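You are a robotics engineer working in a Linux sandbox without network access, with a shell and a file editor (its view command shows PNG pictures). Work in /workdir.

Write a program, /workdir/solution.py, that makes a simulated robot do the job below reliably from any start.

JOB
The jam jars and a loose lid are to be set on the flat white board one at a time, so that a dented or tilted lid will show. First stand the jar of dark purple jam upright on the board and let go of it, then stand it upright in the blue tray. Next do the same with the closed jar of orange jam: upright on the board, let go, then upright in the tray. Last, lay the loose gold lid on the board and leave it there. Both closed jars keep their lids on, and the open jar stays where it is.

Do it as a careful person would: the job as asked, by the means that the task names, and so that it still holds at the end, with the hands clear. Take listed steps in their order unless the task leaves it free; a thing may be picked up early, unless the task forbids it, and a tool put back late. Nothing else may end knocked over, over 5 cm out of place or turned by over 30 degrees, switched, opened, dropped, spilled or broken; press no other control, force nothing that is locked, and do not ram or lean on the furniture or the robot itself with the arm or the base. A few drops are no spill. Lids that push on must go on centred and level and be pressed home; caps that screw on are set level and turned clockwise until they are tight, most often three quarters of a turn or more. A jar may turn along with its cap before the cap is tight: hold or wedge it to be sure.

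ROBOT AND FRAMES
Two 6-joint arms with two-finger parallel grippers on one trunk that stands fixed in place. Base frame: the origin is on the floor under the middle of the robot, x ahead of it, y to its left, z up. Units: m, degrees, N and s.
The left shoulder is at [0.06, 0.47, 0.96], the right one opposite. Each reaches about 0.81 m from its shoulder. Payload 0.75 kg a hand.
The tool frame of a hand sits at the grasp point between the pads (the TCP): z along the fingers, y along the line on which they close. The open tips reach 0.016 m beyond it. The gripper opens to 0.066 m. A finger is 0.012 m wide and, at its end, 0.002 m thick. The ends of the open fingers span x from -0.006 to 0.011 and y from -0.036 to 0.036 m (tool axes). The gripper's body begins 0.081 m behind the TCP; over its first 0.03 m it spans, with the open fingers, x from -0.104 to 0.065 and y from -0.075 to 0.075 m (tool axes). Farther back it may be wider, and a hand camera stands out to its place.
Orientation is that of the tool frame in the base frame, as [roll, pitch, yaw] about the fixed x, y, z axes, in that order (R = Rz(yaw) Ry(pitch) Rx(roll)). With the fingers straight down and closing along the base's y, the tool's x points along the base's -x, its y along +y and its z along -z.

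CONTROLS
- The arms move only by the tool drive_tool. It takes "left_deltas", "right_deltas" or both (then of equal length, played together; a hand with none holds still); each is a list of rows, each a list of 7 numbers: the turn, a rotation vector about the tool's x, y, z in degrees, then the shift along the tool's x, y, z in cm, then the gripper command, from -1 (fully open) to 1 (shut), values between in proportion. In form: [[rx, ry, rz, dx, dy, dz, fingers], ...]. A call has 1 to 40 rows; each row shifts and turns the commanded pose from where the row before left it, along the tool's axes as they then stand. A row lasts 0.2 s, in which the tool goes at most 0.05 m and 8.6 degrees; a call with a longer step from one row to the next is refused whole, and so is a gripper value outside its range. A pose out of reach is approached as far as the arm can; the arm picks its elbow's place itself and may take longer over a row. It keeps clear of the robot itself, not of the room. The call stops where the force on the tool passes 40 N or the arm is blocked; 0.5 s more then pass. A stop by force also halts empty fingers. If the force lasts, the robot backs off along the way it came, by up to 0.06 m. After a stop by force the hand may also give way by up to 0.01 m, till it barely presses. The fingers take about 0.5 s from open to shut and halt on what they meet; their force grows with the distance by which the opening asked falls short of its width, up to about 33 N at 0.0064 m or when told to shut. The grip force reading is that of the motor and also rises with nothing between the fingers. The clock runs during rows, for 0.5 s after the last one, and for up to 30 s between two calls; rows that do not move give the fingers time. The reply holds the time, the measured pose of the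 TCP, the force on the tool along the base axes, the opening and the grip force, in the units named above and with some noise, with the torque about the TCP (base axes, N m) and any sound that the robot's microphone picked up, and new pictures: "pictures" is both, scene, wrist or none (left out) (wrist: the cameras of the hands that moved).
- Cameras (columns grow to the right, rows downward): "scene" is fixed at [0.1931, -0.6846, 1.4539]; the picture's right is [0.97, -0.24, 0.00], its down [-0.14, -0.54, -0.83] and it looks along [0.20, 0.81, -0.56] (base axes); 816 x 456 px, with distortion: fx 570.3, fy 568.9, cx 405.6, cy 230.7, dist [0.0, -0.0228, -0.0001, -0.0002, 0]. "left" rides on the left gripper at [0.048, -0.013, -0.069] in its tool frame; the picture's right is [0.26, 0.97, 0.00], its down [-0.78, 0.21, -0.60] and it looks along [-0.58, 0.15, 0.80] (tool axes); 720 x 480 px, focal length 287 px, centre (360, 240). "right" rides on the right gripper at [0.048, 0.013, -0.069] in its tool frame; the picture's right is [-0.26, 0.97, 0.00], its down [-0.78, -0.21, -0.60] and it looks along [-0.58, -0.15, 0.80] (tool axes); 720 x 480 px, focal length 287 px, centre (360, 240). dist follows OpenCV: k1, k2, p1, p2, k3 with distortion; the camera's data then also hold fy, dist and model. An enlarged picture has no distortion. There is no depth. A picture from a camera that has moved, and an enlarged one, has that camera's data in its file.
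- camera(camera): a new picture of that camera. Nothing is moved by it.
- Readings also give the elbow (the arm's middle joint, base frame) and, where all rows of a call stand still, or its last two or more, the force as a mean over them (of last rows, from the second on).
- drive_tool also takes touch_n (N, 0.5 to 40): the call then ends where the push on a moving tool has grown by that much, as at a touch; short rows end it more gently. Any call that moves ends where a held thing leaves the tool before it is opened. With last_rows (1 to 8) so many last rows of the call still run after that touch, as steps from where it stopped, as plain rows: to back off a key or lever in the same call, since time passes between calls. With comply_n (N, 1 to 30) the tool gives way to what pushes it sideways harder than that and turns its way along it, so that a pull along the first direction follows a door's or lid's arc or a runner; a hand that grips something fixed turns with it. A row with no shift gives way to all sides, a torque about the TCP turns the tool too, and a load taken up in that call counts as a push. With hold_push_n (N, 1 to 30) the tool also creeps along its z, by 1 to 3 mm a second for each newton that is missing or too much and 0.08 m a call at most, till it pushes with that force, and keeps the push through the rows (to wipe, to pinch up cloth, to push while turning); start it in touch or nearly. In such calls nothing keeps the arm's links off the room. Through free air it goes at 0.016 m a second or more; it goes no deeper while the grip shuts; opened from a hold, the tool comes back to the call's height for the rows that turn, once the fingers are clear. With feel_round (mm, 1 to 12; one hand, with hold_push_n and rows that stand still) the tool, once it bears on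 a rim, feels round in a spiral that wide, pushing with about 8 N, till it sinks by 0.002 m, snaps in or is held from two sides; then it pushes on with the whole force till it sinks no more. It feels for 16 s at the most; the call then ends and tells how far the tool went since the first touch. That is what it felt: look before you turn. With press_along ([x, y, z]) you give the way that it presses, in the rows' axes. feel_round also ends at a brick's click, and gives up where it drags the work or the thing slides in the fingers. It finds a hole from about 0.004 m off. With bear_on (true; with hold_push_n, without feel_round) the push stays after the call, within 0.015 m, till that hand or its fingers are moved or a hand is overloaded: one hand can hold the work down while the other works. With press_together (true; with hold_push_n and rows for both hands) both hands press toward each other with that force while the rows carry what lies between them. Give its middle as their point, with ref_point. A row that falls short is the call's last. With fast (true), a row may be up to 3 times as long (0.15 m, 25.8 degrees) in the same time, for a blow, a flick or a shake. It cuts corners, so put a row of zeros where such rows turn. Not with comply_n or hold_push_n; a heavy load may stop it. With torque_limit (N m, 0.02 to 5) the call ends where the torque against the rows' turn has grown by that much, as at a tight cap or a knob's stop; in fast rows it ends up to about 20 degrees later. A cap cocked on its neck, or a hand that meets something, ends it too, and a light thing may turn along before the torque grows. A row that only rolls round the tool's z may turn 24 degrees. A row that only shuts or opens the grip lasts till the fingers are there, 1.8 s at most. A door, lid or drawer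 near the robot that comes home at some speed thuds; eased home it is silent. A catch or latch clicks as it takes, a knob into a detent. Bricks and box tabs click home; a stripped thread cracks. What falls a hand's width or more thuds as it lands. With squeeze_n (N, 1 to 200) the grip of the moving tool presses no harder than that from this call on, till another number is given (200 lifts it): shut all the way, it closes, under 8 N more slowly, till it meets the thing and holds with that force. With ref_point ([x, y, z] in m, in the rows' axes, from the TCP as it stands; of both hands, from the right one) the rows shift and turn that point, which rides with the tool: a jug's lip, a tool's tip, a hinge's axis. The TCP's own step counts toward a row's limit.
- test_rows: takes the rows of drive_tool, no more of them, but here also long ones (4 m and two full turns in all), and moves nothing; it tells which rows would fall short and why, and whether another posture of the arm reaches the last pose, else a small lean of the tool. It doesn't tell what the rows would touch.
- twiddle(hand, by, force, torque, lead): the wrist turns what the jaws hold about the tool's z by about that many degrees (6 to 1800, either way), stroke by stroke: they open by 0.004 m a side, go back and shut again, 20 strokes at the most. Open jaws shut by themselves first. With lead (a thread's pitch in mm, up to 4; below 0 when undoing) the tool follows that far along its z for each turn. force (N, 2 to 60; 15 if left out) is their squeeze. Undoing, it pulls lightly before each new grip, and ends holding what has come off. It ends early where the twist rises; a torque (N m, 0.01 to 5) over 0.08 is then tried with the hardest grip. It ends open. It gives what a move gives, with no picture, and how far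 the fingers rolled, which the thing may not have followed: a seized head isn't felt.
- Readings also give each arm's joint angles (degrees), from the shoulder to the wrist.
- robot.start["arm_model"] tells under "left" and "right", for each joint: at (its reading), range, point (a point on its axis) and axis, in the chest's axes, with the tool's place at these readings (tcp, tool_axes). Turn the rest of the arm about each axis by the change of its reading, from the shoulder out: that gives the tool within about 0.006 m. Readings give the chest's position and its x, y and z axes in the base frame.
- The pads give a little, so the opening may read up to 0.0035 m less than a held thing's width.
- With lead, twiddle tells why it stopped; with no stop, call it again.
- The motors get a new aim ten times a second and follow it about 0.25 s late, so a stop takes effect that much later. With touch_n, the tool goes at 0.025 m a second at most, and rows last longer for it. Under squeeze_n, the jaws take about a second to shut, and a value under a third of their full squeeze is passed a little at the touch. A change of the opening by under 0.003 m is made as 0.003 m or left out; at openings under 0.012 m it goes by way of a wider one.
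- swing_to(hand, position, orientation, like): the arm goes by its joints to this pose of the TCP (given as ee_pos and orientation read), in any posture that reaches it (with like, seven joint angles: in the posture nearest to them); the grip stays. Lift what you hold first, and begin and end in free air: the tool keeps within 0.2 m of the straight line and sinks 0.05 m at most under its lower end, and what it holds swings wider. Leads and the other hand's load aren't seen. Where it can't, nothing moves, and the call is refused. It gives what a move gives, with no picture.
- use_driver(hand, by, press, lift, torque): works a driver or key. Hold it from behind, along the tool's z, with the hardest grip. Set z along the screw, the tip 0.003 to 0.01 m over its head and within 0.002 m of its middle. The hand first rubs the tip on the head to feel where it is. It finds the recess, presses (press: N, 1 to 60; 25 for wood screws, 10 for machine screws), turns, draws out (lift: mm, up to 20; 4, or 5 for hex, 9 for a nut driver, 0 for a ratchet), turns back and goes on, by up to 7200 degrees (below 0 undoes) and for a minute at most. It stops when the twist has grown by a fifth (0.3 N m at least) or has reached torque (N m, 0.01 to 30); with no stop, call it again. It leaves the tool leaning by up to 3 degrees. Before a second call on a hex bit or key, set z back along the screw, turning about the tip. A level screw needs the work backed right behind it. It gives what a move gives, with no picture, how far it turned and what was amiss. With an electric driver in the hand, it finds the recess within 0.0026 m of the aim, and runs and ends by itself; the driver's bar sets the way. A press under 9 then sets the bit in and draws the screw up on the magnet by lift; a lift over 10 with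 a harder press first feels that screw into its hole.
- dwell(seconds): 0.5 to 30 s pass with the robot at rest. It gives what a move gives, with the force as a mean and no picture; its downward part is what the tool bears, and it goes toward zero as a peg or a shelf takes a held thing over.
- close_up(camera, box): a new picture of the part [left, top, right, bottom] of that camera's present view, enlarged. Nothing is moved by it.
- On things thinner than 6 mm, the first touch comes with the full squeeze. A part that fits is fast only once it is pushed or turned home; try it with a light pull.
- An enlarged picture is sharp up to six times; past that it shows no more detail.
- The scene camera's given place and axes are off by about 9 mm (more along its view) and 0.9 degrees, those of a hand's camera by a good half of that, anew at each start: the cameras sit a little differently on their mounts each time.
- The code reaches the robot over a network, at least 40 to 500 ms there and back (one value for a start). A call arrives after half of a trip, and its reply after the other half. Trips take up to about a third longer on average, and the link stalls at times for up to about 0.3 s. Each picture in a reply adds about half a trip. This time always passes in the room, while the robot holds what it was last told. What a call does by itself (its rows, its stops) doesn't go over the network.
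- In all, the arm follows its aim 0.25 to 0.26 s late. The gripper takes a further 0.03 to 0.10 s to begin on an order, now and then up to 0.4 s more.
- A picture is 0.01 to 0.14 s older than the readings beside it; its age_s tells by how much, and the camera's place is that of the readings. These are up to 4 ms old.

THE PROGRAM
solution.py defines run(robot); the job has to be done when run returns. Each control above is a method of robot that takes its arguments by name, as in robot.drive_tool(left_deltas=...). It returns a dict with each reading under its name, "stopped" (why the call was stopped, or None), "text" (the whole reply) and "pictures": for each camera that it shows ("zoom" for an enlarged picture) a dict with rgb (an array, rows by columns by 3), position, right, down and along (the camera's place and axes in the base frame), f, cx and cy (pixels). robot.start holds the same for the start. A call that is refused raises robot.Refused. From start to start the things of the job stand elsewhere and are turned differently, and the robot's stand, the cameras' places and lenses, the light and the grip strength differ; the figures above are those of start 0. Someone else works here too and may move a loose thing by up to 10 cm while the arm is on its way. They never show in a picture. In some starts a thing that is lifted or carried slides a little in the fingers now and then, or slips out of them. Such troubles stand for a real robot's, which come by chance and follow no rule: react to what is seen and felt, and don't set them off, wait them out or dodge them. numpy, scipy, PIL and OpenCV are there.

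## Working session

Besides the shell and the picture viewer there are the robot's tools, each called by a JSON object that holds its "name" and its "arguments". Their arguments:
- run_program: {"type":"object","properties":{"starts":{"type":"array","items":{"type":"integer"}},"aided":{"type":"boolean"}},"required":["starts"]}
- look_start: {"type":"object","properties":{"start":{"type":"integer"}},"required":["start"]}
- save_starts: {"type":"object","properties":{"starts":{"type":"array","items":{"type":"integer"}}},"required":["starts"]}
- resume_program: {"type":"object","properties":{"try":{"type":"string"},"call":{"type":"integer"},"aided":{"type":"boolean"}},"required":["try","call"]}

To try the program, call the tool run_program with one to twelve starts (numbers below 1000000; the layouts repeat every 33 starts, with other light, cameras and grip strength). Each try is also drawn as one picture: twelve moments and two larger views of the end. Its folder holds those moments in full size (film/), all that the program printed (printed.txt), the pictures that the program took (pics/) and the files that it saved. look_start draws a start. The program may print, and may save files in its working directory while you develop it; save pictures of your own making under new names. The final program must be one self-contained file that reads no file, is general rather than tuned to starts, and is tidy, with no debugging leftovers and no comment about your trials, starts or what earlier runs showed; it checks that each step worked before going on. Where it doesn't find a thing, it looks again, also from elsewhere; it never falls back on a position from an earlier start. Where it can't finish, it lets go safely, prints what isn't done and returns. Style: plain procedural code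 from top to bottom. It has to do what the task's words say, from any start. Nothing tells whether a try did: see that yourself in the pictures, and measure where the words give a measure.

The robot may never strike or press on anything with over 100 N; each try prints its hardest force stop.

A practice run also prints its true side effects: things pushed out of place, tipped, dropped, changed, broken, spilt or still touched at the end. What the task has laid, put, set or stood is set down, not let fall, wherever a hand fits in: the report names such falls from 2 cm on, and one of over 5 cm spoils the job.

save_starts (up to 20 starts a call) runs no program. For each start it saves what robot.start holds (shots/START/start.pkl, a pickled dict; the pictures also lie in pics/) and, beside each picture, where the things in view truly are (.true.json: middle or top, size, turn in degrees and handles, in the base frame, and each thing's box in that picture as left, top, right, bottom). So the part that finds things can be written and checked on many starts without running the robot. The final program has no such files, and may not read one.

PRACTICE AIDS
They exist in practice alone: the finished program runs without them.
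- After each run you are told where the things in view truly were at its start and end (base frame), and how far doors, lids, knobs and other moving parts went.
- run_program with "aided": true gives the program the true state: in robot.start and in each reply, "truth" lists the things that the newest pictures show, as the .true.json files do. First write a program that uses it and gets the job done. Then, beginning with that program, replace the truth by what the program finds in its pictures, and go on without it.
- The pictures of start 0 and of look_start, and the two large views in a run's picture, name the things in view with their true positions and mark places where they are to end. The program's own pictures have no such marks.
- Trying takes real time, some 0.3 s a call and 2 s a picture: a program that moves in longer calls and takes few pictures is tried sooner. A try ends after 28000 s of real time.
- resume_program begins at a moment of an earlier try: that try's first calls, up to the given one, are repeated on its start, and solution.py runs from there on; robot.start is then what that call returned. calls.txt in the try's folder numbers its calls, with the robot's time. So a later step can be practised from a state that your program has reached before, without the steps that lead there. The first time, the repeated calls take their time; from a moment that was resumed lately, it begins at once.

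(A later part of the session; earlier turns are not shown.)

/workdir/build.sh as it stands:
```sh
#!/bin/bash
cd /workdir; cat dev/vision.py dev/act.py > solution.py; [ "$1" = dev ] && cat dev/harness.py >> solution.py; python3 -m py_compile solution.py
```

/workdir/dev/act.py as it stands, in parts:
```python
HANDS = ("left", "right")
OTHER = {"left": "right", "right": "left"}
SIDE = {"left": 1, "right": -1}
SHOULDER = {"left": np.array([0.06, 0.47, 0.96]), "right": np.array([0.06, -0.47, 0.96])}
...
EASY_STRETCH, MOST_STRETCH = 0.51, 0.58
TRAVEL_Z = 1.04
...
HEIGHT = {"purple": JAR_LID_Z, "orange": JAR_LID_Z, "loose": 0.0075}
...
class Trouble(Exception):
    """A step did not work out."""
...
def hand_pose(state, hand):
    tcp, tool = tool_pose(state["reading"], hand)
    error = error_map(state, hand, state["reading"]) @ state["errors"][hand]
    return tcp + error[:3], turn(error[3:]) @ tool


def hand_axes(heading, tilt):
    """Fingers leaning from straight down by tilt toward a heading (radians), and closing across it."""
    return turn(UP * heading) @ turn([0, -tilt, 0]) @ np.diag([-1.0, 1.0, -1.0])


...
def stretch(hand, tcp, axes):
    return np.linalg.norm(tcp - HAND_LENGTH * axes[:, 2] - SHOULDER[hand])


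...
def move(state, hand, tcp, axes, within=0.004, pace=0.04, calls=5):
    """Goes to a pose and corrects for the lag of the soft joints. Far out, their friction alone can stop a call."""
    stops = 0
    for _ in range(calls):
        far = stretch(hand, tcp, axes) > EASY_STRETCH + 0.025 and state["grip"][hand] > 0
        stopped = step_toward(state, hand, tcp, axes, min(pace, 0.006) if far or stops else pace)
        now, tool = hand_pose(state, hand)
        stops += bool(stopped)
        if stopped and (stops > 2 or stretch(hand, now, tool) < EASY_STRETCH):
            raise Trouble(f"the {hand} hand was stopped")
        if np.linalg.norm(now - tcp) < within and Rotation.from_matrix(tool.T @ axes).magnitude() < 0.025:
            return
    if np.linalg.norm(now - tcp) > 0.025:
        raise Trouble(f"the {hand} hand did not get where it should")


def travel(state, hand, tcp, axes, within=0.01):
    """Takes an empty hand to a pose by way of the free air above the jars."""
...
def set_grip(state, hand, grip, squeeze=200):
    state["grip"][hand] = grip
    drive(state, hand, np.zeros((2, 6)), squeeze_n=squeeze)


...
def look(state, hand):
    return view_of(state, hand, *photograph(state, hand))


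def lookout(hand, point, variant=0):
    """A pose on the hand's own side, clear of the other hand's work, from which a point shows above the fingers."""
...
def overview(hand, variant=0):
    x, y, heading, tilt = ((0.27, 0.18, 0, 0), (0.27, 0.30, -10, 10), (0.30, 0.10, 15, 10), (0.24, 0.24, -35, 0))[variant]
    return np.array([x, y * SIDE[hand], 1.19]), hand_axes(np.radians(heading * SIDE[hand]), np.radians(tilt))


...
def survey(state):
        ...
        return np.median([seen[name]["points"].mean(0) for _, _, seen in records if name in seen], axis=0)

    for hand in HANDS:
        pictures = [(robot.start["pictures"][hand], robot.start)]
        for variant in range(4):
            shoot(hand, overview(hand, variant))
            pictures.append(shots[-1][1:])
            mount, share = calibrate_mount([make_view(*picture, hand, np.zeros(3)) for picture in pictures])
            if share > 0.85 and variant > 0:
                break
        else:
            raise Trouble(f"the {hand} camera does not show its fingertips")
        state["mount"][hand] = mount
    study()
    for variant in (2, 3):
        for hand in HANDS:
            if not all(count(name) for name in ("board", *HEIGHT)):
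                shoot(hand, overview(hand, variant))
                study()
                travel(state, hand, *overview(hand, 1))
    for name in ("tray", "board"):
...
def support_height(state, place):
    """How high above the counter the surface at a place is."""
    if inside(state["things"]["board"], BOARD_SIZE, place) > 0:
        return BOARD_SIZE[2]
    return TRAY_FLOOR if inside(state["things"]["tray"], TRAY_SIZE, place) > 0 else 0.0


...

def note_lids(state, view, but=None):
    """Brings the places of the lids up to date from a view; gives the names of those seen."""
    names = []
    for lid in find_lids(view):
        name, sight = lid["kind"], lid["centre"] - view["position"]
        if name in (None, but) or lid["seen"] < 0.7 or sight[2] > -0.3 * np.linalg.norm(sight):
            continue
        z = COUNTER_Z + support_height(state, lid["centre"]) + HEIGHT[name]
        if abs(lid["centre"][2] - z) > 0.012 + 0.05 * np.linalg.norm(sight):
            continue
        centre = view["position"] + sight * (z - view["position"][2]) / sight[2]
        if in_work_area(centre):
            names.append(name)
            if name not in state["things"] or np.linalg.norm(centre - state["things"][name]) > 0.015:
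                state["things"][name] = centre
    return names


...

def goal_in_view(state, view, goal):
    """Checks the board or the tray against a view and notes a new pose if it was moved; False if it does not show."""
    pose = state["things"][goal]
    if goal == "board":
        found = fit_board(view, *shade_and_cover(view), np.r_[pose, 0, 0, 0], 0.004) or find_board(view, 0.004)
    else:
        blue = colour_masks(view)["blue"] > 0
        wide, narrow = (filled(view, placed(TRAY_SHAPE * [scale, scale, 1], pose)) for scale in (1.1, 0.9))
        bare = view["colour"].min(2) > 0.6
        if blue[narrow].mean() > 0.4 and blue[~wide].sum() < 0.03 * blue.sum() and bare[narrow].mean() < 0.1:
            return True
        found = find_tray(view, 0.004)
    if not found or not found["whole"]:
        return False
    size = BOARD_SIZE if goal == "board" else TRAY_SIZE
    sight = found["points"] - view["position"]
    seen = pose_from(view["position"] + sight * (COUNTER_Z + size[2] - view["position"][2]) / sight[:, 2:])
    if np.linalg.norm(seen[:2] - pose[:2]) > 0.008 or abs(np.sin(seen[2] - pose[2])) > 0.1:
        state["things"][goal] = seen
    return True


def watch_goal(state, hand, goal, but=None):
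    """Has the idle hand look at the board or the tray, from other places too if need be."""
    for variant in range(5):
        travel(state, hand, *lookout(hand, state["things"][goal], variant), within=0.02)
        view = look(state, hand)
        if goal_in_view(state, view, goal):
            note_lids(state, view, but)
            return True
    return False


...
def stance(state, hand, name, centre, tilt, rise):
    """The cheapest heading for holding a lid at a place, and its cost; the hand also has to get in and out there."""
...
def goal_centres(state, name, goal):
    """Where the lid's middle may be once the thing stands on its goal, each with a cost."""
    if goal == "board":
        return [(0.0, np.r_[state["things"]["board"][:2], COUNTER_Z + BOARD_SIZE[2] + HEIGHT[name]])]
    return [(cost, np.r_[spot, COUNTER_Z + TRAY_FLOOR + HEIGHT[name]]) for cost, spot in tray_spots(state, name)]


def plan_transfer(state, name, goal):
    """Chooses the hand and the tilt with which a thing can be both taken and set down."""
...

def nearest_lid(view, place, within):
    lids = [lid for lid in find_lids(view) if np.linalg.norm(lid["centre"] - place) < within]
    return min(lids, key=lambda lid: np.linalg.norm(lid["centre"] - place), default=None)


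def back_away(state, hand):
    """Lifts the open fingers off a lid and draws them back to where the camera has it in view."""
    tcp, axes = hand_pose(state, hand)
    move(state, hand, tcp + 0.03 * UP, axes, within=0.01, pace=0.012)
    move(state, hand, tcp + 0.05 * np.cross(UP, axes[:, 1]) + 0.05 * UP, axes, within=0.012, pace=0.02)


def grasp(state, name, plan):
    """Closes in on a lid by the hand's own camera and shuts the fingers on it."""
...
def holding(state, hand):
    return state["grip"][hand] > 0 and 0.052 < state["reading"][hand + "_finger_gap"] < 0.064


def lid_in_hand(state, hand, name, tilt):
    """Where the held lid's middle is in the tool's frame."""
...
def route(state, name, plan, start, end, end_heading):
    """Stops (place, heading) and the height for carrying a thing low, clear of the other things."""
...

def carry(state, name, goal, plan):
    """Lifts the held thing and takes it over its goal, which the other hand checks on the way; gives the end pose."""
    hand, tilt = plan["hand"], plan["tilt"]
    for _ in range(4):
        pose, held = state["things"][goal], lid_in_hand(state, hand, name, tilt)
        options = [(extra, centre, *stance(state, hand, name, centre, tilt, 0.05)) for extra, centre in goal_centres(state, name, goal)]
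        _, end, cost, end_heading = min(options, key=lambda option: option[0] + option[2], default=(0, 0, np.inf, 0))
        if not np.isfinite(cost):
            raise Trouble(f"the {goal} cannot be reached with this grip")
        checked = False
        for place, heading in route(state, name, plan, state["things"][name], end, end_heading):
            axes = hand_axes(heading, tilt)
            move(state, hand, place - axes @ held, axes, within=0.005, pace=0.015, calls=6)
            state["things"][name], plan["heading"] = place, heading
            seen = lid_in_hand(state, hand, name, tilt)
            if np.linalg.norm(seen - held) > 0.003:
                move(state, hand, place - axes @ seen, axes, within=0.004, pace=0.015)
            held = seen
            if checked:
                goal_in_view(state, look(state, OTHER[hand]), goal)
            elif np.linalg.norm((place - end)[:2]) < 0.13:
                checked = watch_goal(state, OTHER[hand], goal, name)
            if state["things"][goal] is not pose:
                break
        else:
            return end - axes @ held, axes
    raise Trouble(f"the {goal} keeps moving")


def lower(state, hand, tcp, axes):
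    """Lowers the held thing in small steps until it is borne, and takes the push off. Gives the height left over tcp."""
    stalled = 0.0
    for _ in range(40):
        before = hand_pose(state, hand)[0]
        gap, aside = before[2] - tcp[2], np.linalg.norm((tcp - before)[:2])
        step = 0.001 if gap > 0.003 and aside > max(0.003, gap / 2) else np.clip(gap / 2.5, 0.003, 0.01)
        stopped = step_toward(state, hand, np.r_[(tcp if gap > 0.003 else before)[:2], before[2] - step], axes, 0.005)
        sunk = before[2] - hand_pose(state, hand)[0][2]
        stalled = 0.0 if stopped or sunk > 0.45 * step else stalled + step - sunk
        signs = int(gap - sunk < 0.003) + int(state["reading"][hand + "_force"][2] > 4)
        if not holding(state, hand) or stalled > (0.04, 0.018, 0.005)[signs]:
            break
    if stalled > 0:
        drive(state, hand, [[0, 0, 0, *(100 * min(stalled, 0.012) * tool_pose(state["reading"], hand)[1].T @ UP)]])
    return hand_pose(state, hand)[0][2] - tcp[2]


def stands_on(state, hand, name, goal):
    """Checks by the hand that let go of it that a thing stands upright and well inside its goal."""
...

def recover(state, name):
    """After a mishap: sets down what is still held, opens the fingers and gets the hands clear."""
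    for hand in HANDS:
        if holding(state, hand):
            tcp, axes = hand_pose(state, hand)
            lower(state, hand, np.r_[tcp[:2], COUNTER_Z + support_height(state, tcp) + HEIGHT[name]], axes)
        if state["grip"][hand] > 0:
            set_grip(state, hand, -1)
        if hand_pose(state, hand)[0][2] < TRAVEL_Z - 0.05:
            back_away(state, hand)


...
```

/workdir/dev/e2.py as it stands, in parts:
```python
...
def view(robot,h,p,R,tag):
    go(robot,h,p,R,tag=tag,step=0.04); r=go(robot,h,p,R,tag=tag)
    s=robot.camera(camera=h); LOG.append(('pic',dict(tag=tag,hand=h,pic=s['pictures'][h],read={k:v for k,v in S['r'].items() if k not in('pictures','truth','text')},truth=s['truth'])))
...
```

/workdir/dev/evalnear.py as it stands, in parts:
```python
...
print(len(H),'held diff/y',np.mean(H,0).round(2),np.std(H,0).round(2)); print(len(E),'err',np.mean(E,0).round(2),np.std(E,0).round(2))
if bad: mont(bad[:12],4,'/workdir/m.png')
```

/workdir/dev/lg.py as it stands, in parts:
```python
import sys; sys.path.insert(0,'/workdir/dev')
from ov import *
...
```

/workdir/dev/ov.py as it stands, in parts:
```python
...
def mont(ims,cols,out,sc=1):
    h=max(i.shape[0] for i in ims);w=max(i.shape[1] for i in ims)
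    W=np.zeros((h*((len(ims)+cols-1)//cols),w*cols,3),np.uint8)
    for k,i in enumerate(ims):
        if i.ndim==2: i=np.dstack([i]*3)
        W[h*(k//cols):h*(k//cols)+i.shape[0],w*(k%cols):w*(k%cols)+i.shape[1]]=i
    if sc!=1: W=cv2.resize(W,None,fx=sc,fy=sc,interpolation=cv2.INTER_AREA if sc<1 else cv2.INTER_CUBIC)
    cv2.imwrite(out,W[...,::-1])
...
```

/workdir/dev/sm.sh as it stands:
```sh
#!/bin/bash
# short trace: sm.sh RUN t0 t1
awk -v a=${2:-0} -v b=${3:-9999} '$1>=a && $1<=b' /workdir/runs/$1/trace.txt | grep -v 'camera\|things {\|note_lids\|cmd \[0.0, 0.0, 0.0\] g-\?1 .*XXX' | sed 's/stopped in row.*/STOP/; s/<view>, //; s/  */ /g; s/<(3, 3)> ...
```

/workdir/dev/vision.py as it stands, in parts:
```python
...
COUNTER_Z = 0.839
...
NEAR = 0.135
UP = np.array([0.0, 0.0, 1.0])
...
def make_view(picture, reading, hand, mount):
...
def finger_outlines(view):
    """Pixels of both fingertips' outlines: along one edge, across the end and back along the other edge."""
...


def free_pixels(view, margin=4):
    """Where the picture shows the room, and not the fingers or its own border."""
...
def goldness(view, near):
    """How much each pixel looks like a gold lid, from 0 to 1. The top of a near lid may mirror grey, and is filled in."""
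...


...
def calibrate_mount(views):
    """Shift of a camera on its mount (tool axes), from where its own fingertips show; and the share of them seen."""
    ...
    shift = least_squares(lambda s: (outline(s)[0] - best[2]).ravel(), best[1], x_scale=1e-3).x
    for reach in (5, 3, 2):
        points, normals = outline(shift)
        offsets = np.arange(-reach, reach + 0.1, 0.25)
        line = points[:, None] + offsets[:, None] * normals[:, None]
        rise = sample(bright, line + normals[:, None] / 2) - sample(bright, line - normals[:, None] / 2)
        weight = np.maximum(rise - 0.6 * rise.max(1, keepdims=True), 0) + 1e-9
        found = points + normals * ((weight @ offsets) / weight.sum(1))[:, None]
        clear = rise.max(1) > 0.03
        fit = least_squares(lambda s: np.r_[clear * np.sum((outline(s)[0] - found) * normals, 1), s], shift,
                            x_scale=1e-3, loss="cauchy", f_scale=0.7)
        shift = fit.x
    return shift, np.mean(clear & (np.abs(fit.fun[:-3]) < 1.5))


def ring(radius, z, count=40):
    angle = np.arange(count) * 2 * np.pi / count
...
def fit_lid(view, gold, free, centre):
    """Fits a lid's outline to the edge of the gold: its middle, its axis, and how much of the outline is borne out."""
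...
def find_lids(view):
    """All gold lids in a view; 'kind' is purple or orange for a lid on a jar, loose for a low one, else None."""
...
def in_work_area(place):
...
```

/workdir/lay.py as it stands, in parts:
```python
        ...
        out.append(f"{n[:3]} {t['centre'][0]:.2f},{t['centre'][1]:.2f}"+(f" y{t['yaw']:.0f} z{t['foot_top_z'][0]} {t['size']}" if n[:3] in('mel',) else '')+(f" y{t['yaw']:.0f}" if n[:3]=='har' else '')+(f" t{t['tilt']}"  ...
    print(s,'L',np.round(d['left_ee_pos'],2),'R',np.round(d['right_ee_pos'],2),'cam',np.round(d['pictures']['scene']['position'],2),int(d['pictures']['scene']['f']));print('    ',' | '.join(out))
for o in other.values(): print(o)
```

View /workdir/shots/9/pics/000_left.png

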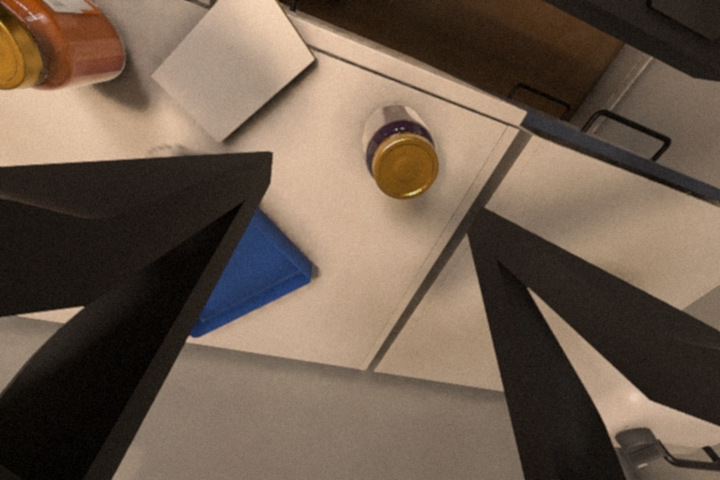

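```bash
cd /workdir && W=170 dev/sm.sh 007_start4 435 486 | grep -v 'cmd \[0.0,0.0,0.0\]' | head -48; grep calib runs/007_start4/trace.txt | tail -1
```

```text
435.0 nearest_lid ([0.6331,0.1468,0.9424],0.0400) -> {centre:[0.6328,0.1462,0.9399],axis:[-0.0049,-0.0093,0.9999],fit:0.9722,seen:0.9722,kind:orange}
435.0 stands_on (,left,orange,tray) -> True
435.0 TRUTH blu [0.64,0.292,0.895] t0 ; mel [0.343,0.142,0.847] t0 ; har [0.674,0.215,0.859] t0 ; apr [0.629,0.145,0.895] t0 ; lid [0.39,-0.12,0.847] t0 ; lid [0.629,0.14
435.0 transfer -> None
435.0 >> transfer (,loose,board)
435.0 !! plan_transfer Trouble('no hand can take the loose lid to the board')
435.0 >> recover (,loose)
435.0 recover -> None
435.0 TRUTH blu [0.64,0.292,0.895] t0 ; mel [0.343,0.142,0.847] t0 ; har [0.674,0.215,0.859] t0 ; apr [0.629,0.145,0.895] t0 ; lid [0.39,-0.12,0.847] t0 ; lid [0.629,0.14
435.0 >> search (,loose)
438.2 #404 r cmd [-53.6,-76.0,66.6] g-1 at [0.2666,-0.3007,1.194] F [-7.2,-5.6,-13.2] q [-18,83,-5,106] gap 0.0659 0.0 
439.0 #405 r cmd [0.1,-0.3,-12.6] g-1 at [0.2682,-0.2996,1.1871] F [0.9,-1.5,4.5] q [-17,83,-5,107] gap 0.0659 0.1 
440.3 #406 l cmd [2.1,-1.1,48.3] g-1 at [0.5774,0.1672,1.0402] F [-1.2,-0.1,-8.8] q [18,83,-4,27] gap 0.0659 0.1 
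442.7 #407 l cmd [-238.1,136.4,142.8] g-1 at [0.3252,0.3119,1.1622] F [10.4,-2.5,7.7] q [-31,107,-2,66] gap 0.0659 0.1 
443.6 #408 l cmd [17.1,4.1,-4.4] g-1 at [0.3355,0.3175,1.1595] F [-7.8,2.6,-11.2] q [-29,105,-2,68] gap 0.0659 0.1 
446.7 #411 l cmd [-50.1,-32.6,43.1] g-1 at [0.2716,0.3007,1.1922] F [-7.0,8.3,-14.3] q [-16,82,-7,107] gap 0.0659 0.1 
447.5 #412 l cmd [-0.5,0.1,0.6] g-1 at [0.272,0.2984,1.1927] F [3.3,-1.4,7.6] q [-16,82,-8,107] gap 0.0659 0.0 
450.1 #413 r cmd [-29.2,122.9,0.2] g-1 at [0.2918,-0.1714,1.1538] F [7.3,10.4,9.2] q [-24,108,-1,49] gap 0.0659 0.0 
454.0 #416 r cmd [-48.1,-104.6,67.3] g-1 at [0.2668,-0.304,1.1929] F [-7.5,-5.2,-13.2] q [-19,84,-5,105] gap 0.0659 0.1 
454.9 #417 r cmd [0.3,4.7,-6.9] g-1 at [0.2686,-0.3003,1.1864] F [-4.5,-6.2,-8.7] q [-17,84,-5,106] gap 0.0659 0.1 
456.9 #418 l cmd [126.0,-30.5,-68.6] g-1 at [0.379,0.2988,1.0829] F [9.5,-7.0,6.0] q [-24,119,-2,44] gap 0.0659 0.0 
457.8 #419 l cmd [1.1,-10.1,-4.7] g-1 at [0.3777,0.2915,1.0815] F [-9.2,6.3,-8.6] q [-23,118,-2,45] gap 0.0659 0.1 
461.0 #422 l cmd [-73.0,-21.8,144.5] g-1 at [0.265,0.2997,1.2035] F [-6.3,7.5,-13.1] q [-18,81,-8,108] gap 0.0659 0.1 
461.8 #423 l cmd [7.3,1.1,-15.4] g-1 at [0.2715,0.2994,1.1937] F [0.2,-2.0,8.2] q [-17,82,-8,107] gap 0.0659 0.2 
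464.5 #424 r cmd [5.0,189.6,-56.7] g-1 at [0.3158,-0.1372,1.0822] F [-1.6,0.5,6.9] q [-17,119,-1,26] gap 0.0659 0.0 
465.4 #425 r cmd [12.7,8.6,-15.6] g-1 at [0.3265,-0.1299,1.0609] F [-8.0,-9.1,-2.5] q [-13,118,-1,25] gap 0.0659 0.1 
466.3 #426 r cmd [-6.6,-6.2,24.0] g-1 at [0.3247,-0.1325,1.0715] F [4.7,3.0,-6.5] q [-15,118,-1,25] gap 0.0659 0.1 
470.1 #429 r cmd [-57.1,-120.3,158.6] g-1 at [0.2652,-0.3056,1.1936] F [-7.3,-5.9,-12.3] q [-19,84,-4,105] gap 0.0659 0.0 
471.0 #430 r cmd [6.6,10.5,-16.7] g-1 at [0.273,-0.2947,1.1772] F [-6.1,-7.6,-12.1] q [-15,84,-5,106] gap 0.0659 0.1 
471.8 #431 r cmd [-10.7,-10.6,16.9] g-1 at [0.2666,-0.3008,1.1871] F [2.9,1.3,-8.1] q [-17,84,-5,107] gap 0.0659 0.1 
474.3 #432 l cmd [157.3,39.0,-21.2] g-1 at [0.3958,0.4015,1.1406] F [0.8,-1.2,6.6] q [-20,105,35,72] gap 0.0659 0.1 
475.1 #433 l cmd [6.9,-5.9,-19.9] g-1 at [0.4037,0.3985,1.1181] F [-12.0,-0.3,-8.6] q [-16,104,32,74] gap 0.0659 0.1 
476.0 #434 l cmd [-9.8,-3.6,18.4] g-1 at [0.3982,0.3938,1.1269] F [1.1,1.9,-7.0] q [-18,103,30,74] gap 0.0659 0.1 
476.8 search -> None
476.8 TRUTH blu [0.64,0.292,0.895] t0 ; mel [0.343,0.142,0.847] t0 ; har [0.674,0.215,0.859] t0 ; apr [0.629,0.145,0.895] t0 ; lid [0.39,-0.12,0.847] t0 ; lid [0.64,0.292
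476.8 plan_transfer (,loose,board) -> {hand:left,tilt:0.6283,heading:-1.0532}
476.8 >> watch_goal (,right,board)
480.0 #437 r cmd [-118.0,133.0,-32.0] g-1 at [0.2171,-0.1291,1.1658] F [0.3,-0.3,6.1] q [-19,98,-2,63] gap 0.0659 0.0 
480.9 #438 r cmd [5.9,5.0,-19.9] g-1 at [0.2209,-0.1214,1.146] F [-1.1,0.1,6.4] q [-17,99,0,62] gap 0.0659 0.1 
481.7 goal_in_view (,board) -> True
481.7 watch_goal -> True
481.7 plan_transfer (,loose,board) -> {hand:left,tilt:0.6283,heading:-1.0532}
481.7 >> grasp (,loose,{hand:left,tilt:0.6283,heading:-1.0532})
485.5 #441 l cmd [-79.4,-443.9,-111.1] g-1 at [0.3571,-0.0579,1.0353] F [-10.1,20.3,-7.6] q [28,60,-3,58] gap 0.0659 0.1 
81.1    calib {'left': [-1.2, -0.2, -0.0, -0.2, 2.3, 0.0, 1.9, 0.4, 0.8, 1.3, -0.0, -0.2, -0.1], 'right': [0.3, -0.1, -0.0, -0.4, -0.7, -0.7, 1.0, -0.4, -0.8, 0.4, -0.2, -0.1, 0.1]}
```

```bash
cd /workdir && cat > /tmp/c.py <<'EOF'
import sys; sys.path.insert(0,'/workdir/dev')
from lg import *
ims=[]
for s in range(20):
    d=pickle.load(open(f'/workdir/shots/{s}/start.pkl','rb'))
    for h in HANDS:
        v=make_view(d['pictures'][h],d,h,np.zeros(3)); m,q=calibrate_mount([v])
        if q<0.9:
            print(s,h,m.round(4),round(q,2),d['pictures'][h]['f'])
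            v=make_view(d['pictures'][h],d,h,m); im=np.clip(d['pictures'][h]['rgb']*1.5,0,255).astype(np.uint8)
            for o in finger_outlines(v): cv2.polylines(im,[np.int32(o)],False,(0,255,0),1)
            cv2.putText(im,f'{s}{h}',(300,330),0,1,(0,255,0),2); ims.append(im[80:380,60:660])
mont(ims[:6],2,'/workdir/m.png')
EOF
python3 /tmp/c.py
```

```text
0 left [0.0029 0.0081 0.0023] 0.86 287.0
1 left [ 0.0034  0.0026 -0.0051] 0.89 287.0
5 right [-0.0033 -0.0012  0.0062] 0.83 287.0
8 left [ 0.003   0.0018 -0.0037] 0.71 287.0
8 right [-0.0042 -0.0054  0.0035] 0.75 287.0
9 left [-0.0034 -0.0046  0.0033] 0.65 287.0
10 left [ 0.004   0.0012 -0.0024] 0.89 287.0
12 right [ 0.0001 -0.     -0.0054] 0.89 287.0
15 left [0.0008 0.0084 0.0046] 0.5 287.0
```

View /workdir/m.png

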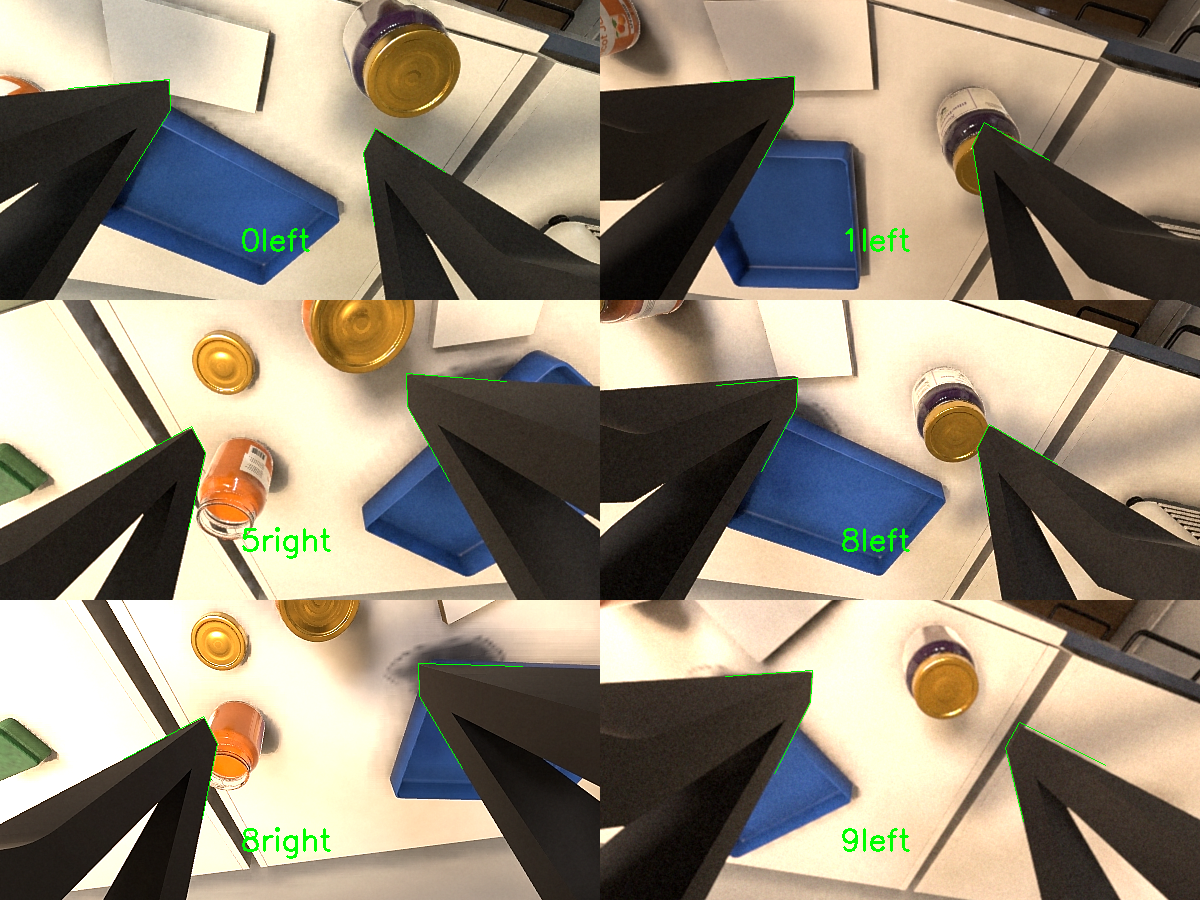

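```bash
cd /workdir && cat > dev/rep.py <<'EOF'
import sys,re,pickle,numpy as np
for run in sys.argv[1:]:
    L=open(f'/workdir/runs/{run}/trace.txt').read().split('\n'); print('==',run,L[-2]); cur=''; held=[]; t0=0; n=0
    for l in L:
        if ' cmd ' in l and '[0.0, 0.0, 0.0]' not in l: n+=1
        if '>> grasp' in l: cur=re.sub(r'[(){}:]|hand|tilt|heading','',l.split('grasp')[1]).replace(', ',' ').split(); t0=float(l.split()[0]); held=[]; n=0
        if '   grasp ' in l: tg=(float(l.split()[0])-t0,n); n=0
        if '   carry ' in l: nc=n; n=0
        if 'lid_in_hand' in l and '->' in l: held.append(np.array(eval(l.split('->')[1]))*1000)
        if '   lower ' in l and held:
            H=np.array(held); print(f"  {t0:.0f} {cur[0][:3]} {cur[1][0]}{np.degrees(float(cur[2])):.0f} grasp {tg[0]:.0f}s/{tg[1]} carry {nc} lower {n} left {float(l.split('->')[1])*1000:.1f} held {H[0,[0,2]].round(1)} drift {(H[-1]-H[0])[[0,2]].round(1)} max {np.abs(H-H[0]).max():.1f}")
        if '!!' in l or 'stands_on' in l and 'False' in l or 'stopped in' in l or 'sound' in l or 'hear' in l: print('    ',re.sub(r' +',' ',l)[:110])
EOF
python3 dev/rep.py 007_start{2,3,4,6,7,11,12} | grep -v 'not where'
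```

```text
== 007_start2 704.1 cpu 89
  77 pur l28 grasp 18s/6 carry 6 lower 8 left 0.9 held [5.  2.9] drift [-0.3  0.8] max 0.8
  214 pur l56 grasp 30s/13 carry 8 lower 14 left 1.2 held [-1.7  8.9] drift [0. 0.] max 0.0
  302 ora l52 grasp 27s/12 carry 47 lower 10 left 0.2 held [1.2 7.8] drift [ 1.3 -0.4] max 1.3
     696.0 !! transfer Trouble('the orange lid could not be brought to the tray')
== 007_start3 456.7 cpu 74
  71 pur l28 grasp 21s/9 carry 14 lower 6 left 1.0 held [2.4 3.1] drift [ 0.  -0.4] max 0.6
  161 pur l44 grasp 17s/7 carry 10 lower 9 left 0.4 held [0.8 5.1] drift [0.  0.4] max 0.7
  231 ora l40 grasp 20s/8 carry 10 lower 8 left 0.5 held [1. 5.] drift [ 1.4 -0.1] max 1.4
  306 ora l52 grasp 18s/7 carry 9 lower 12 left -1.3 held [-0.6  5.4] drift [0.6 0.3] max 1.0
     373.3 !! plan_transfer Trouble('no hand can take the loose lid to the board')
  385 loo r32 grasp 17s/7 carry 9 lower 7 left -0.8 held [ 4.1 11.4] drift [0.2 0.5] max 1.1
== 007_start4 647.5 cpu 103
  93 pur l28 grasp 19s/8 carry 32 lower 6 left 0.5 held [5.8 4. ] drift [-0.8  0.7] max 0.9
  221 pur l40 grasp 15s/6 carry 11 lower 14 left 0.7 held [1.5 5.2] drift [ 0.7 -1.1] max 1.1
     317.8 #280 l cmd [-0.8, 0.2, 20.1] g1 at [0.4884, -0.0319, 0.9519] F [2.2, -2.9, -1.3] q [35, 72, -3, 23] gap 
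  296 ora l52 grasp 18s/8 carry 12 lower 8 left 0.7 held [0.9 6.4] drift [ 1.9 -0.5] max 2.0
  366 ora l52 grasp 19s/9 carry 10 lower 12 left -2.2 held [1.1 8.3] drift [ 0.4 -0.8] max 0.8
     435.0 !! plan_transfer Trouble('no hand can take the loose lid to the board')
  482 loo l36 grasp 25s/11 carry 52 lower 7 left -0.2 held [ 1.9 12.1] drift [-0.7  1.5] max 2.0
== 007_start6 559.1 cpu 65
     24.8 #13 l cmd [75.5, -186.5, 6.7] g-1 at [0.3096, 0.1016, 1.1893] F [-10.5, 21.3, -23.0] q [29, 22, -12, 124]
  100 pur l28 grasp 28s/10 carry 9 lower 6 left 2.7 held [6.  4.6] drift [ 0.3 -1.3] max 1.3
  188 pur l52 grasp 24s/9 carry 9 lower 13 left -1.4 held [1.  5.8] drift [-1.4  1. ] max 1.8
  279 ora l44 grasp 28s/10 carry 10 lower 11 left -1.0 held [1.4 5.3] drift [ 0.2 -0.1] max 0.7
  379 ora l48 grasp 27s/11 carry 8 lower 12 left 0.5 held [0.2 7.1] drift [0.3 0.4] max 0.5
  470 loo r40 grasp 20s/6 carry 9 lower 6 left 0.5 held [ 5.2 10.6] drift [-0.5  2.2] max 2.6
== 007_start7 494.2 cpu 66
  90 pur l28 grasp 20s/8 carry 8 lower 7 left 2.3 held [5.2 3.1] drift [-0.3  0.5] max 0.5
  160 pur l32 grasp 21s/8 carry 10 lower 12 left -0.8 held [3.1 4.5] drift [ 0.7 -0.3] max 0.7
  244 ora r56 grasp 23s/9 carry 13 lower 9 left -2.0 held [-0.1  6.9] drift [ 2.5 -2.1] max 3.3
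  330 ora l44 grasp 22s/9 carry 9 lower 13 left -0.6 held [0.2 4.4] drift [ 0.3 -0.4] max 0.8
  416 loo r40 grasp 18s/7 carry 10 lower 7 left -1.3 held [ 5.2 11.9] drift [-0.4  1.1] max 1.7
== 007_start11 720.4 cpu 84
  95 pur l28 grasp 21s/6 carry 7 lower 10 left 1.2 held [5.1 3.3] drift [-0.3  0.4] max 0.7
  176 pur l48 grasp 20s/6 carry 8 lower 13 left 3.1 held [2.  7.5] drift [ 2.1 -1.8] max 2.8
  261 ora l40 grasp 25s/9 carry 49 lower 8 left -1.1 held [1.3 6.4] drift [0.1 0. ] max 1.3
  454 ora l52 grasp 25s/8 carry 7 lower 10 left 0.4 held [1.7 8.1] drift [ 0.6 -1. ] max 1.6
     534.4 !! plan_transfer Trouble('no hand can take the loose lid to the board')
  618 loo r44 grasp 25s/8 carry 13 lower 6 left 1.3 held [ 5.7 13.2] drift [-0.4  1.1] max 4.4
== 007_start12 499.4 cpu 81
  71 pur l28 grasp 16s/7 carry 6 lower 6 left 1.5 held [5.  3.9] drift [ 0.1 -0.2] max 0.5
  123 pur l44 grasp 16s/7 carry 11 lower 10 left 0.9 held [4.3 2.4] drift [-1.5  2.4] max 4.8
  192 ora l28 grasp 27s/13 carry 9 lower 8 left -0.5 held [4.3 3.5] drift [ 0.1 -0.1] max 0.3
  270 ora l56 grasp 23s/11 carry 10 lower 12 left 0.5 held [-1.1  8.2] drift [-0.1  0.3] max 0.9
  346 loo l40 grasp 22s/12 carry 40 lower 8 left -2.4 held [ 5.6 11.2] drift [-0.6  1.7] max 2.1
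```

```bash
cd /workdir && W=150 dev/sm.sh 007_start12 136 175 | grep 'lid_in_hand\|nearest' | grep -v '>>' | sed 's/nearest_lid (.*) -> /   /' | cut -c1-130 | head -16; echo; W=120 dev/sm.sh 007_start11 286 430 | grep -v 'nearest\|cmd \[0.0,0.0,0.0\]\|lid_in' | cut -c1-110 | grep -v ' cmd ' | head -40
```

```text
136.8    {centre:[0.3414,0.1527,0.9544],axis:[-0.0054,0.0083,1.0],fit:0.8750,seen:0.8750,kind:purple}
139.5    {centre:[0.3386,0.1541,0.9564],axis:[0.022,-0.0044,0.9997],fit:0.7778,seen:0.7778,kind:purple}
139.5 lid_in_hand (,left,purple,0.7679) -> [0.0043,-0.0,0.0024]
143.4    {centre:[0.3451,0.1494,0.9906],axis:[-0.0078,0.0238,0.9997],fit:0.8333,seen:0.8333,kind:purple}
143.4 lid_in_hand (,left,purple,0.7679) -> [0.0018,0.0,0.0072]
147.2    {centre:[0.3772,0.1592,0.9925],axis:[-0.0027,0.02,0.9998],fit:0.8611,seen:0.8611,kind:purple}
147.2 lid_in_hand (,left,purple,0.7679) -> [0.0021,0.0,0.0062]
150.1    {centre:[0.4139,0.1684,0.9936],axis:[-0.0018,0.0096,1.0],fit:0.8611,seen:0.8611,kind:purple}
150.1 lid_in_hand (,left,purple,0.7679) -> [0.0029,0.0,0.0051]
153.1    {centre:[0.4524,0.1735,0.9938],axis:[0.0006,0.0062,1.0],fit:0.8472,seen:0.8472,kind:purple}
153.1 lid_in_hand (,left,purple,0.7679) -> [0.0028,0.0,0.0049]
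156.1    {centre:[0.4897,0.1791,0.9928],axis:[-0.0021,0.0094,1.0],fit:0.8472,seen:0.8472,kind:purple}
156.1 lid_in_hand (,left,purple,0.7679) -> [0.0027,0.0,0.005]
158.9    {centre:[0.5241,0.1872,0.9932],axis:[0.0049,0.0052,1.0],fit:0.8750,seen:0.8750,kind:purple}
158.9 lid_in_hand (,left,purple,0.7679) -> [0.0032,0.0,0.0047]
163.0    {centre:[0.5613,0.1916,0.9912],axis:[0.0021,0.0026,1.0],fit:0.8333,seen:0.8333,kind:purple}

286.8 grasp -> None
286.8 TRUTH blu [0.639,0.173,0.895] t0 ; mel [0.438,0.115,0.847] t0 ; har [0.645,0.108,0.859] t0 ; apr [0.404,
286.8 >> carry (,orange,board,{hand:left,tilt:0.6981,heading:-0.9845})
300.7 >> watch_goal (,right,board,orange)
302.8 goal_in_view (,board) -> False
308.2 goal_in_view (,board) -> False
314.7 goal_in_view (,board) -> False
320.6 goal_in_view (,board) -> False
327.0 goal_in_view (,board) -> False
327.0 watch_goal -> False
332.4 >> watch_goal (,right,board,orange)
337.9 goal_in_view (,board) -> False
343.2 goal_in_view (,board) -> False
349.3 goal_in_view (,board) -> False
356.0 goal_in_view (,board) -> False
362.1 goal_in_view (,board) -> False
362.1 watch_goal -> False
367.4 >> watch_goal (,right,board,orange)
372.8 goal_in_view (,board) -> False
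378.4 goal_in_view (,board) -> False
384.7 goal_in_view (,board) -> False
391.3 goal_in_view (,board) -> False
397.4 goal_in_view (,board) -> False
397.4 watch_goal -> False
401.7 >> watch_goal (,right,board,orange)
407.0 goal_in_view (,board) -> False
412.6 goal_in_view (,board) -> False
418.7 goal_in_view (,board) -> False
424.6 goal_in_view (,board) -> False
```

View /workdir/runs/007_start11/film.png

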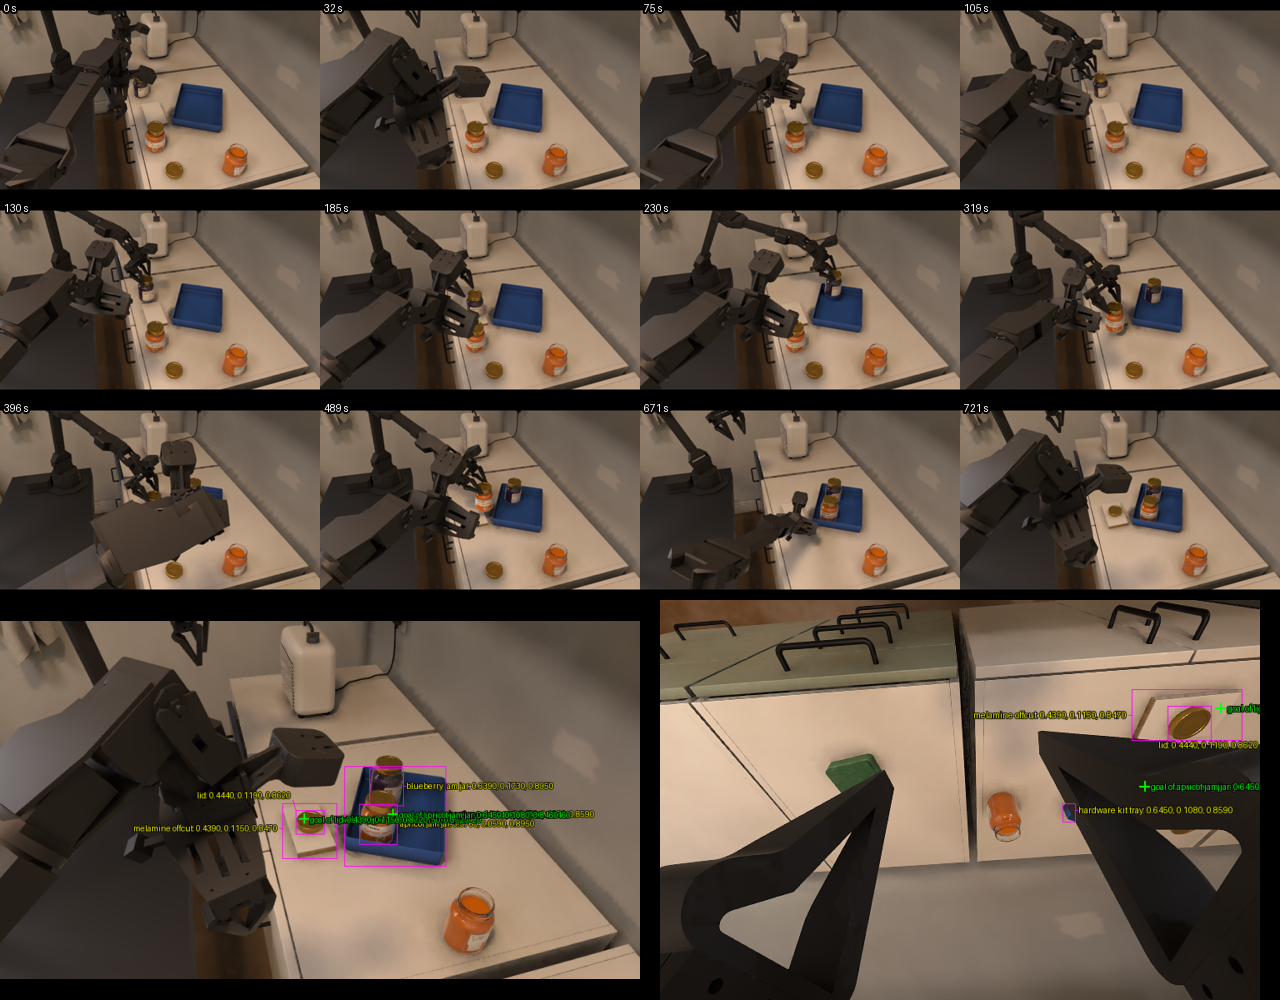

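```bash
cd /workdir && python3 - <<'EOF'
s=open('dev/act.py').read()
def rep(a,b,new):
    global s
    i=s.index(a); j=s.index(b,i); s=s[:i]+new+s[j:]
def sub(a,b):
    global s
    assert a in s,a; s=s.replace(a,b)
sub('''        far = stretch(hand, tcp, axes) > EASY_STRETCH + 0.025 and state["grip"][hand] > 0''','''        far = stretch(hand, tcp, axes) > EASY_STRETCH - 0.015 and state["grip"][hand] > 0''')
sub('''    x, y, heading, tilt = ((0.27, 0.18, 0, 0), (0.27, 0.30, -10, 10), (0.30, 0.10, 15, 10), (0.24, 0.24, -35, 0))[variant]
    return np.array([x, y * SIDE[hand], 1.19]),''','''    x, y, z, heading, tilt = ((0.27, 0.18, 1.18, 0, 0), (0.27, 0.30, 1.19, -10, 10), (0.30, 0.12, 1.13, 15, 15), (0.24, 0.24, 1.19, -35, 0))[variant]
    return np.array([x, y * SIDE[hand], z]),''')
sub('''            if share > 0.85 and variant > 0:
                break
        else:
            raise Trouble(f"the {hand} camera does not show its fingertips")
''','''            if share > (1, 0.85, 0.7, 0.5)[variant]:
                break
        else:
            raise Trouble(f"the {hand} camera does not show its fingertips")
''')
rep('def note_lids','def goal_in_view','''def note_lids(state, view, wanted):
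    """Notes the place of each wanted lid that a view shows well away from where it was thought; gives those seen."""
    names = []
    for lid in sorted(find_lids(view), key=lambda lid: -lid["seen"]):
        name, sight = lid["kind"], lid["centre"] - view["position"]
        distance = np.linalg.norm(sight)
        if name not in wanted or name in names or lid["seen"] < 0.75 or sight[2] > -0.3 * distance:
            continue
        z = COUNTER_Z + support_height(state, lid["centre"]) + HEIGHT[name]
        centre = view["position"] + sight * (z - view["position"][2]) / sight[2]
        if abs(lid["centre"][2] - z) < 0.012 + 0.04 * distance and in_work_area(centre):
            names.append(name)
            if np.linalg.norm(centre - state["things"].get(name, np.inf)) > 0.006 + 0.03 * distance ** 2 / -sight[2]:
                state["things"][name] = centre
    return names


def search(state, name):
    """Looks for a lid from where the hands are, then toward where it was last seen, then all over the counter."""
    last = state["things"].get(name)
    hands = sorted(HANDS, key=lambda hand: 0 if last is None else np.linalg.norm(last - SHOULDER[hand]))
    looks = [(hand, None) for hand in sorted(HANDS, key=lambda hand: hand_pose(state, hand)[0][2])]
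    if last is not None:
        looks += [(hand, lookout(hand, last, variant)) for variant in (0, 3) for hand in hands]
    for hand, pose in looks + [(hand, overview(hand, variant)) for variant in range(4) for hand in hands]:
        if pose:
            travel(state, OTHER[hand], *overview(OTHER[hand], 1), within=0.03)
            travel(state, hand, *pose, within=0.02)
        if name in note_lids(state, look(state, hand), (name, "purple", "orange")):
            return
    raise Trouble(f"the {name} lid was not found")


''')
sub('''def watch_goal(state, hand, goal, but=None):''','''def watch_goal(state, hand, goal, held=None):''')
sub('''            note_lids(state, view, but)
''','''            note_lids(state, view, {"purple", "orange"} - {held})
''')
rep('def nearest_lid','def back_away','''def nearest_lid(view, place, within):
    """The lid that a view shows best close to where one is expected."""
    near = np.linalg.norm(place - view["position"]) < NEAR
    expected = fit_lid(view, goldness(view, near), free_pixels(view, 3).astype(np.float32), place)
    lids = find_lids(view) + ([dict(expected, kind=None)] if expected and expected["seen"] > 0.6 else [])
    lids = [lid for lid in lids if np.linalg.norm(lid["centre"] - place) < within]
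    return max(lids, key=lambda lid: lid["seen"] + 0.1 * bool(lid["kind"]), default=None)


''')
rep('def carry','def lower','''def carry_to(state, name, plan, end, end_heading, goal=None):
    """Lifts the held thing and takes it over a place; gives the pose for setting it down, or None if the goal moved."""
    hand, tilt, things = plan["hand"], plan["tilt"], state["things"]
    held, goal_pose = lid_in_hand(state, hand, name, tilt), things.get(goal)
    for place, heading in route(state, name, plan, things[name], end, end_heading):
        axes = hand_axes(heading, tilt)
        move(state, hand, place - axes @ held, axes, within=0.005, pace=0.015, calls=6)
        things[name], plan["heading"] = place, heading
        before, held = held, lid_in_hand(state, hand, name, tilt)
        if (axes @ (before - held))[2] > 0.003:
            move(state, hand, place - axes @ held, axes, within=0.004, pace=0.015)
        if goal and goal_in_view(state, look(state, OTHER[hand]), goal) and things[goal] is not goal_pose:
            return None
    return end - axes @ held, axes


def deliver(state, name, goal, plan):
    """Carries the held thing to its goal, which the other hand watches, and lowers it until it stands there."""
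    hand = plan["hand"]
    for _ in range(5):
        options = [(extra, centre, *stance(state, hand, name, centre, plan["tilt"], 0.05))
                   for extra, centre in goal_centres(state, name, goal)]
        _, end, cost, end_heading = min(options, key=lambda option: option[0] + option[2], default=(0, 0, np.inf, 0))
        if not np.isfinite(cost):
            raise Trouble(f"the {goal} cannot be reached with this grip")
        pose = carry_to(state, name, plan, end, end_heading, goal)
        if pose:
            left_over = lower(state, hand, *pose)
            state["things"][name] = end + left_over * UP
            if abs(left_over) < 0.009 or not holding(state, hand):
                return
            watch_goal(state, OTHER[hand], goal, name)
    raise Trouble(f"the {name} lid does not come to rest on the {goal}")


''')
rep('def recover','def run','''def recover(state, name, plan, origin):
    """After a mishap: puts back what is still held, opens the fingers and gets the hand clear."""
    hand = plan["hand"]
    if holding(state, hand):
        try:
            pose = carry_to(state, name, plan, *origin)
        except Trouble:
            tcp, axes = hand_pose(state, hand)
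            pose = np.r_[tcp[:2], COUNTER_Z + support_height(state, tcp) + HEIGHT[name]], axes
        lower(state, hand, *pose)
    if state["grip"][hand] > 0:
        set_grip(state, hand, -1)
    if hand_pose(state, hand)[0][2] < TRAVEL_Z - 0.05:
        back_away(state, hand)


def transfer(state, name, goal):
    """Stands a thing on its goal and lets go of it; tries again when a step fails."""
    for attempt in range(7):
        plan = None
        try:
            if attempt or name not in state["things"]:
                search(state, name)
            observer = None
            for _ in range(3):
                plan = plan_transfer(state, name, goal)
                if OTHER[plan["hand"]] != observer:
                    observer = OTHER[plan["hand"]]
                    travel(state, plan["hand"], *standby(state, plan["hand"]), within=0.03)
                    watch_goal(state, observer, goal)
            origin = state["things"][name], plan["heading"]
            grasp(state, name, plan)
            origin = state["things"][name], plan["heading"]
            deliver(state, name, goal, plan)
            set_grip(state, plan["hand"], -1)
            back_away(state, plan["hand"])
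            if stands_on(state, plan["hand"], name, goal):
                return
            raise Trouble(f"the {name} lid is not where it belongs")
        except Trouble as trouble:
            print(f"Trying again: {trouble}")
            if plan:
                recover(state, name, plan, origin)
    raise Trouble(f"the {name} lid could not be brought to the {goal}")


''')
open('dev/act.py','w').write(s)
s=open('dev/vision.py').read()
sub("clear = rise.max(1) > 0.03","clear = rise.max(1) > 0.02")
sub("np.abs(fit.fun[:-3]) < 1.5))\n\n\ndef ring","np.abs(fit.fun[:-3]) < 2.0))\n\n\ndef ring")
open('dev/vision.py','w').write(s)
EOF
```

```text
(no output)
```

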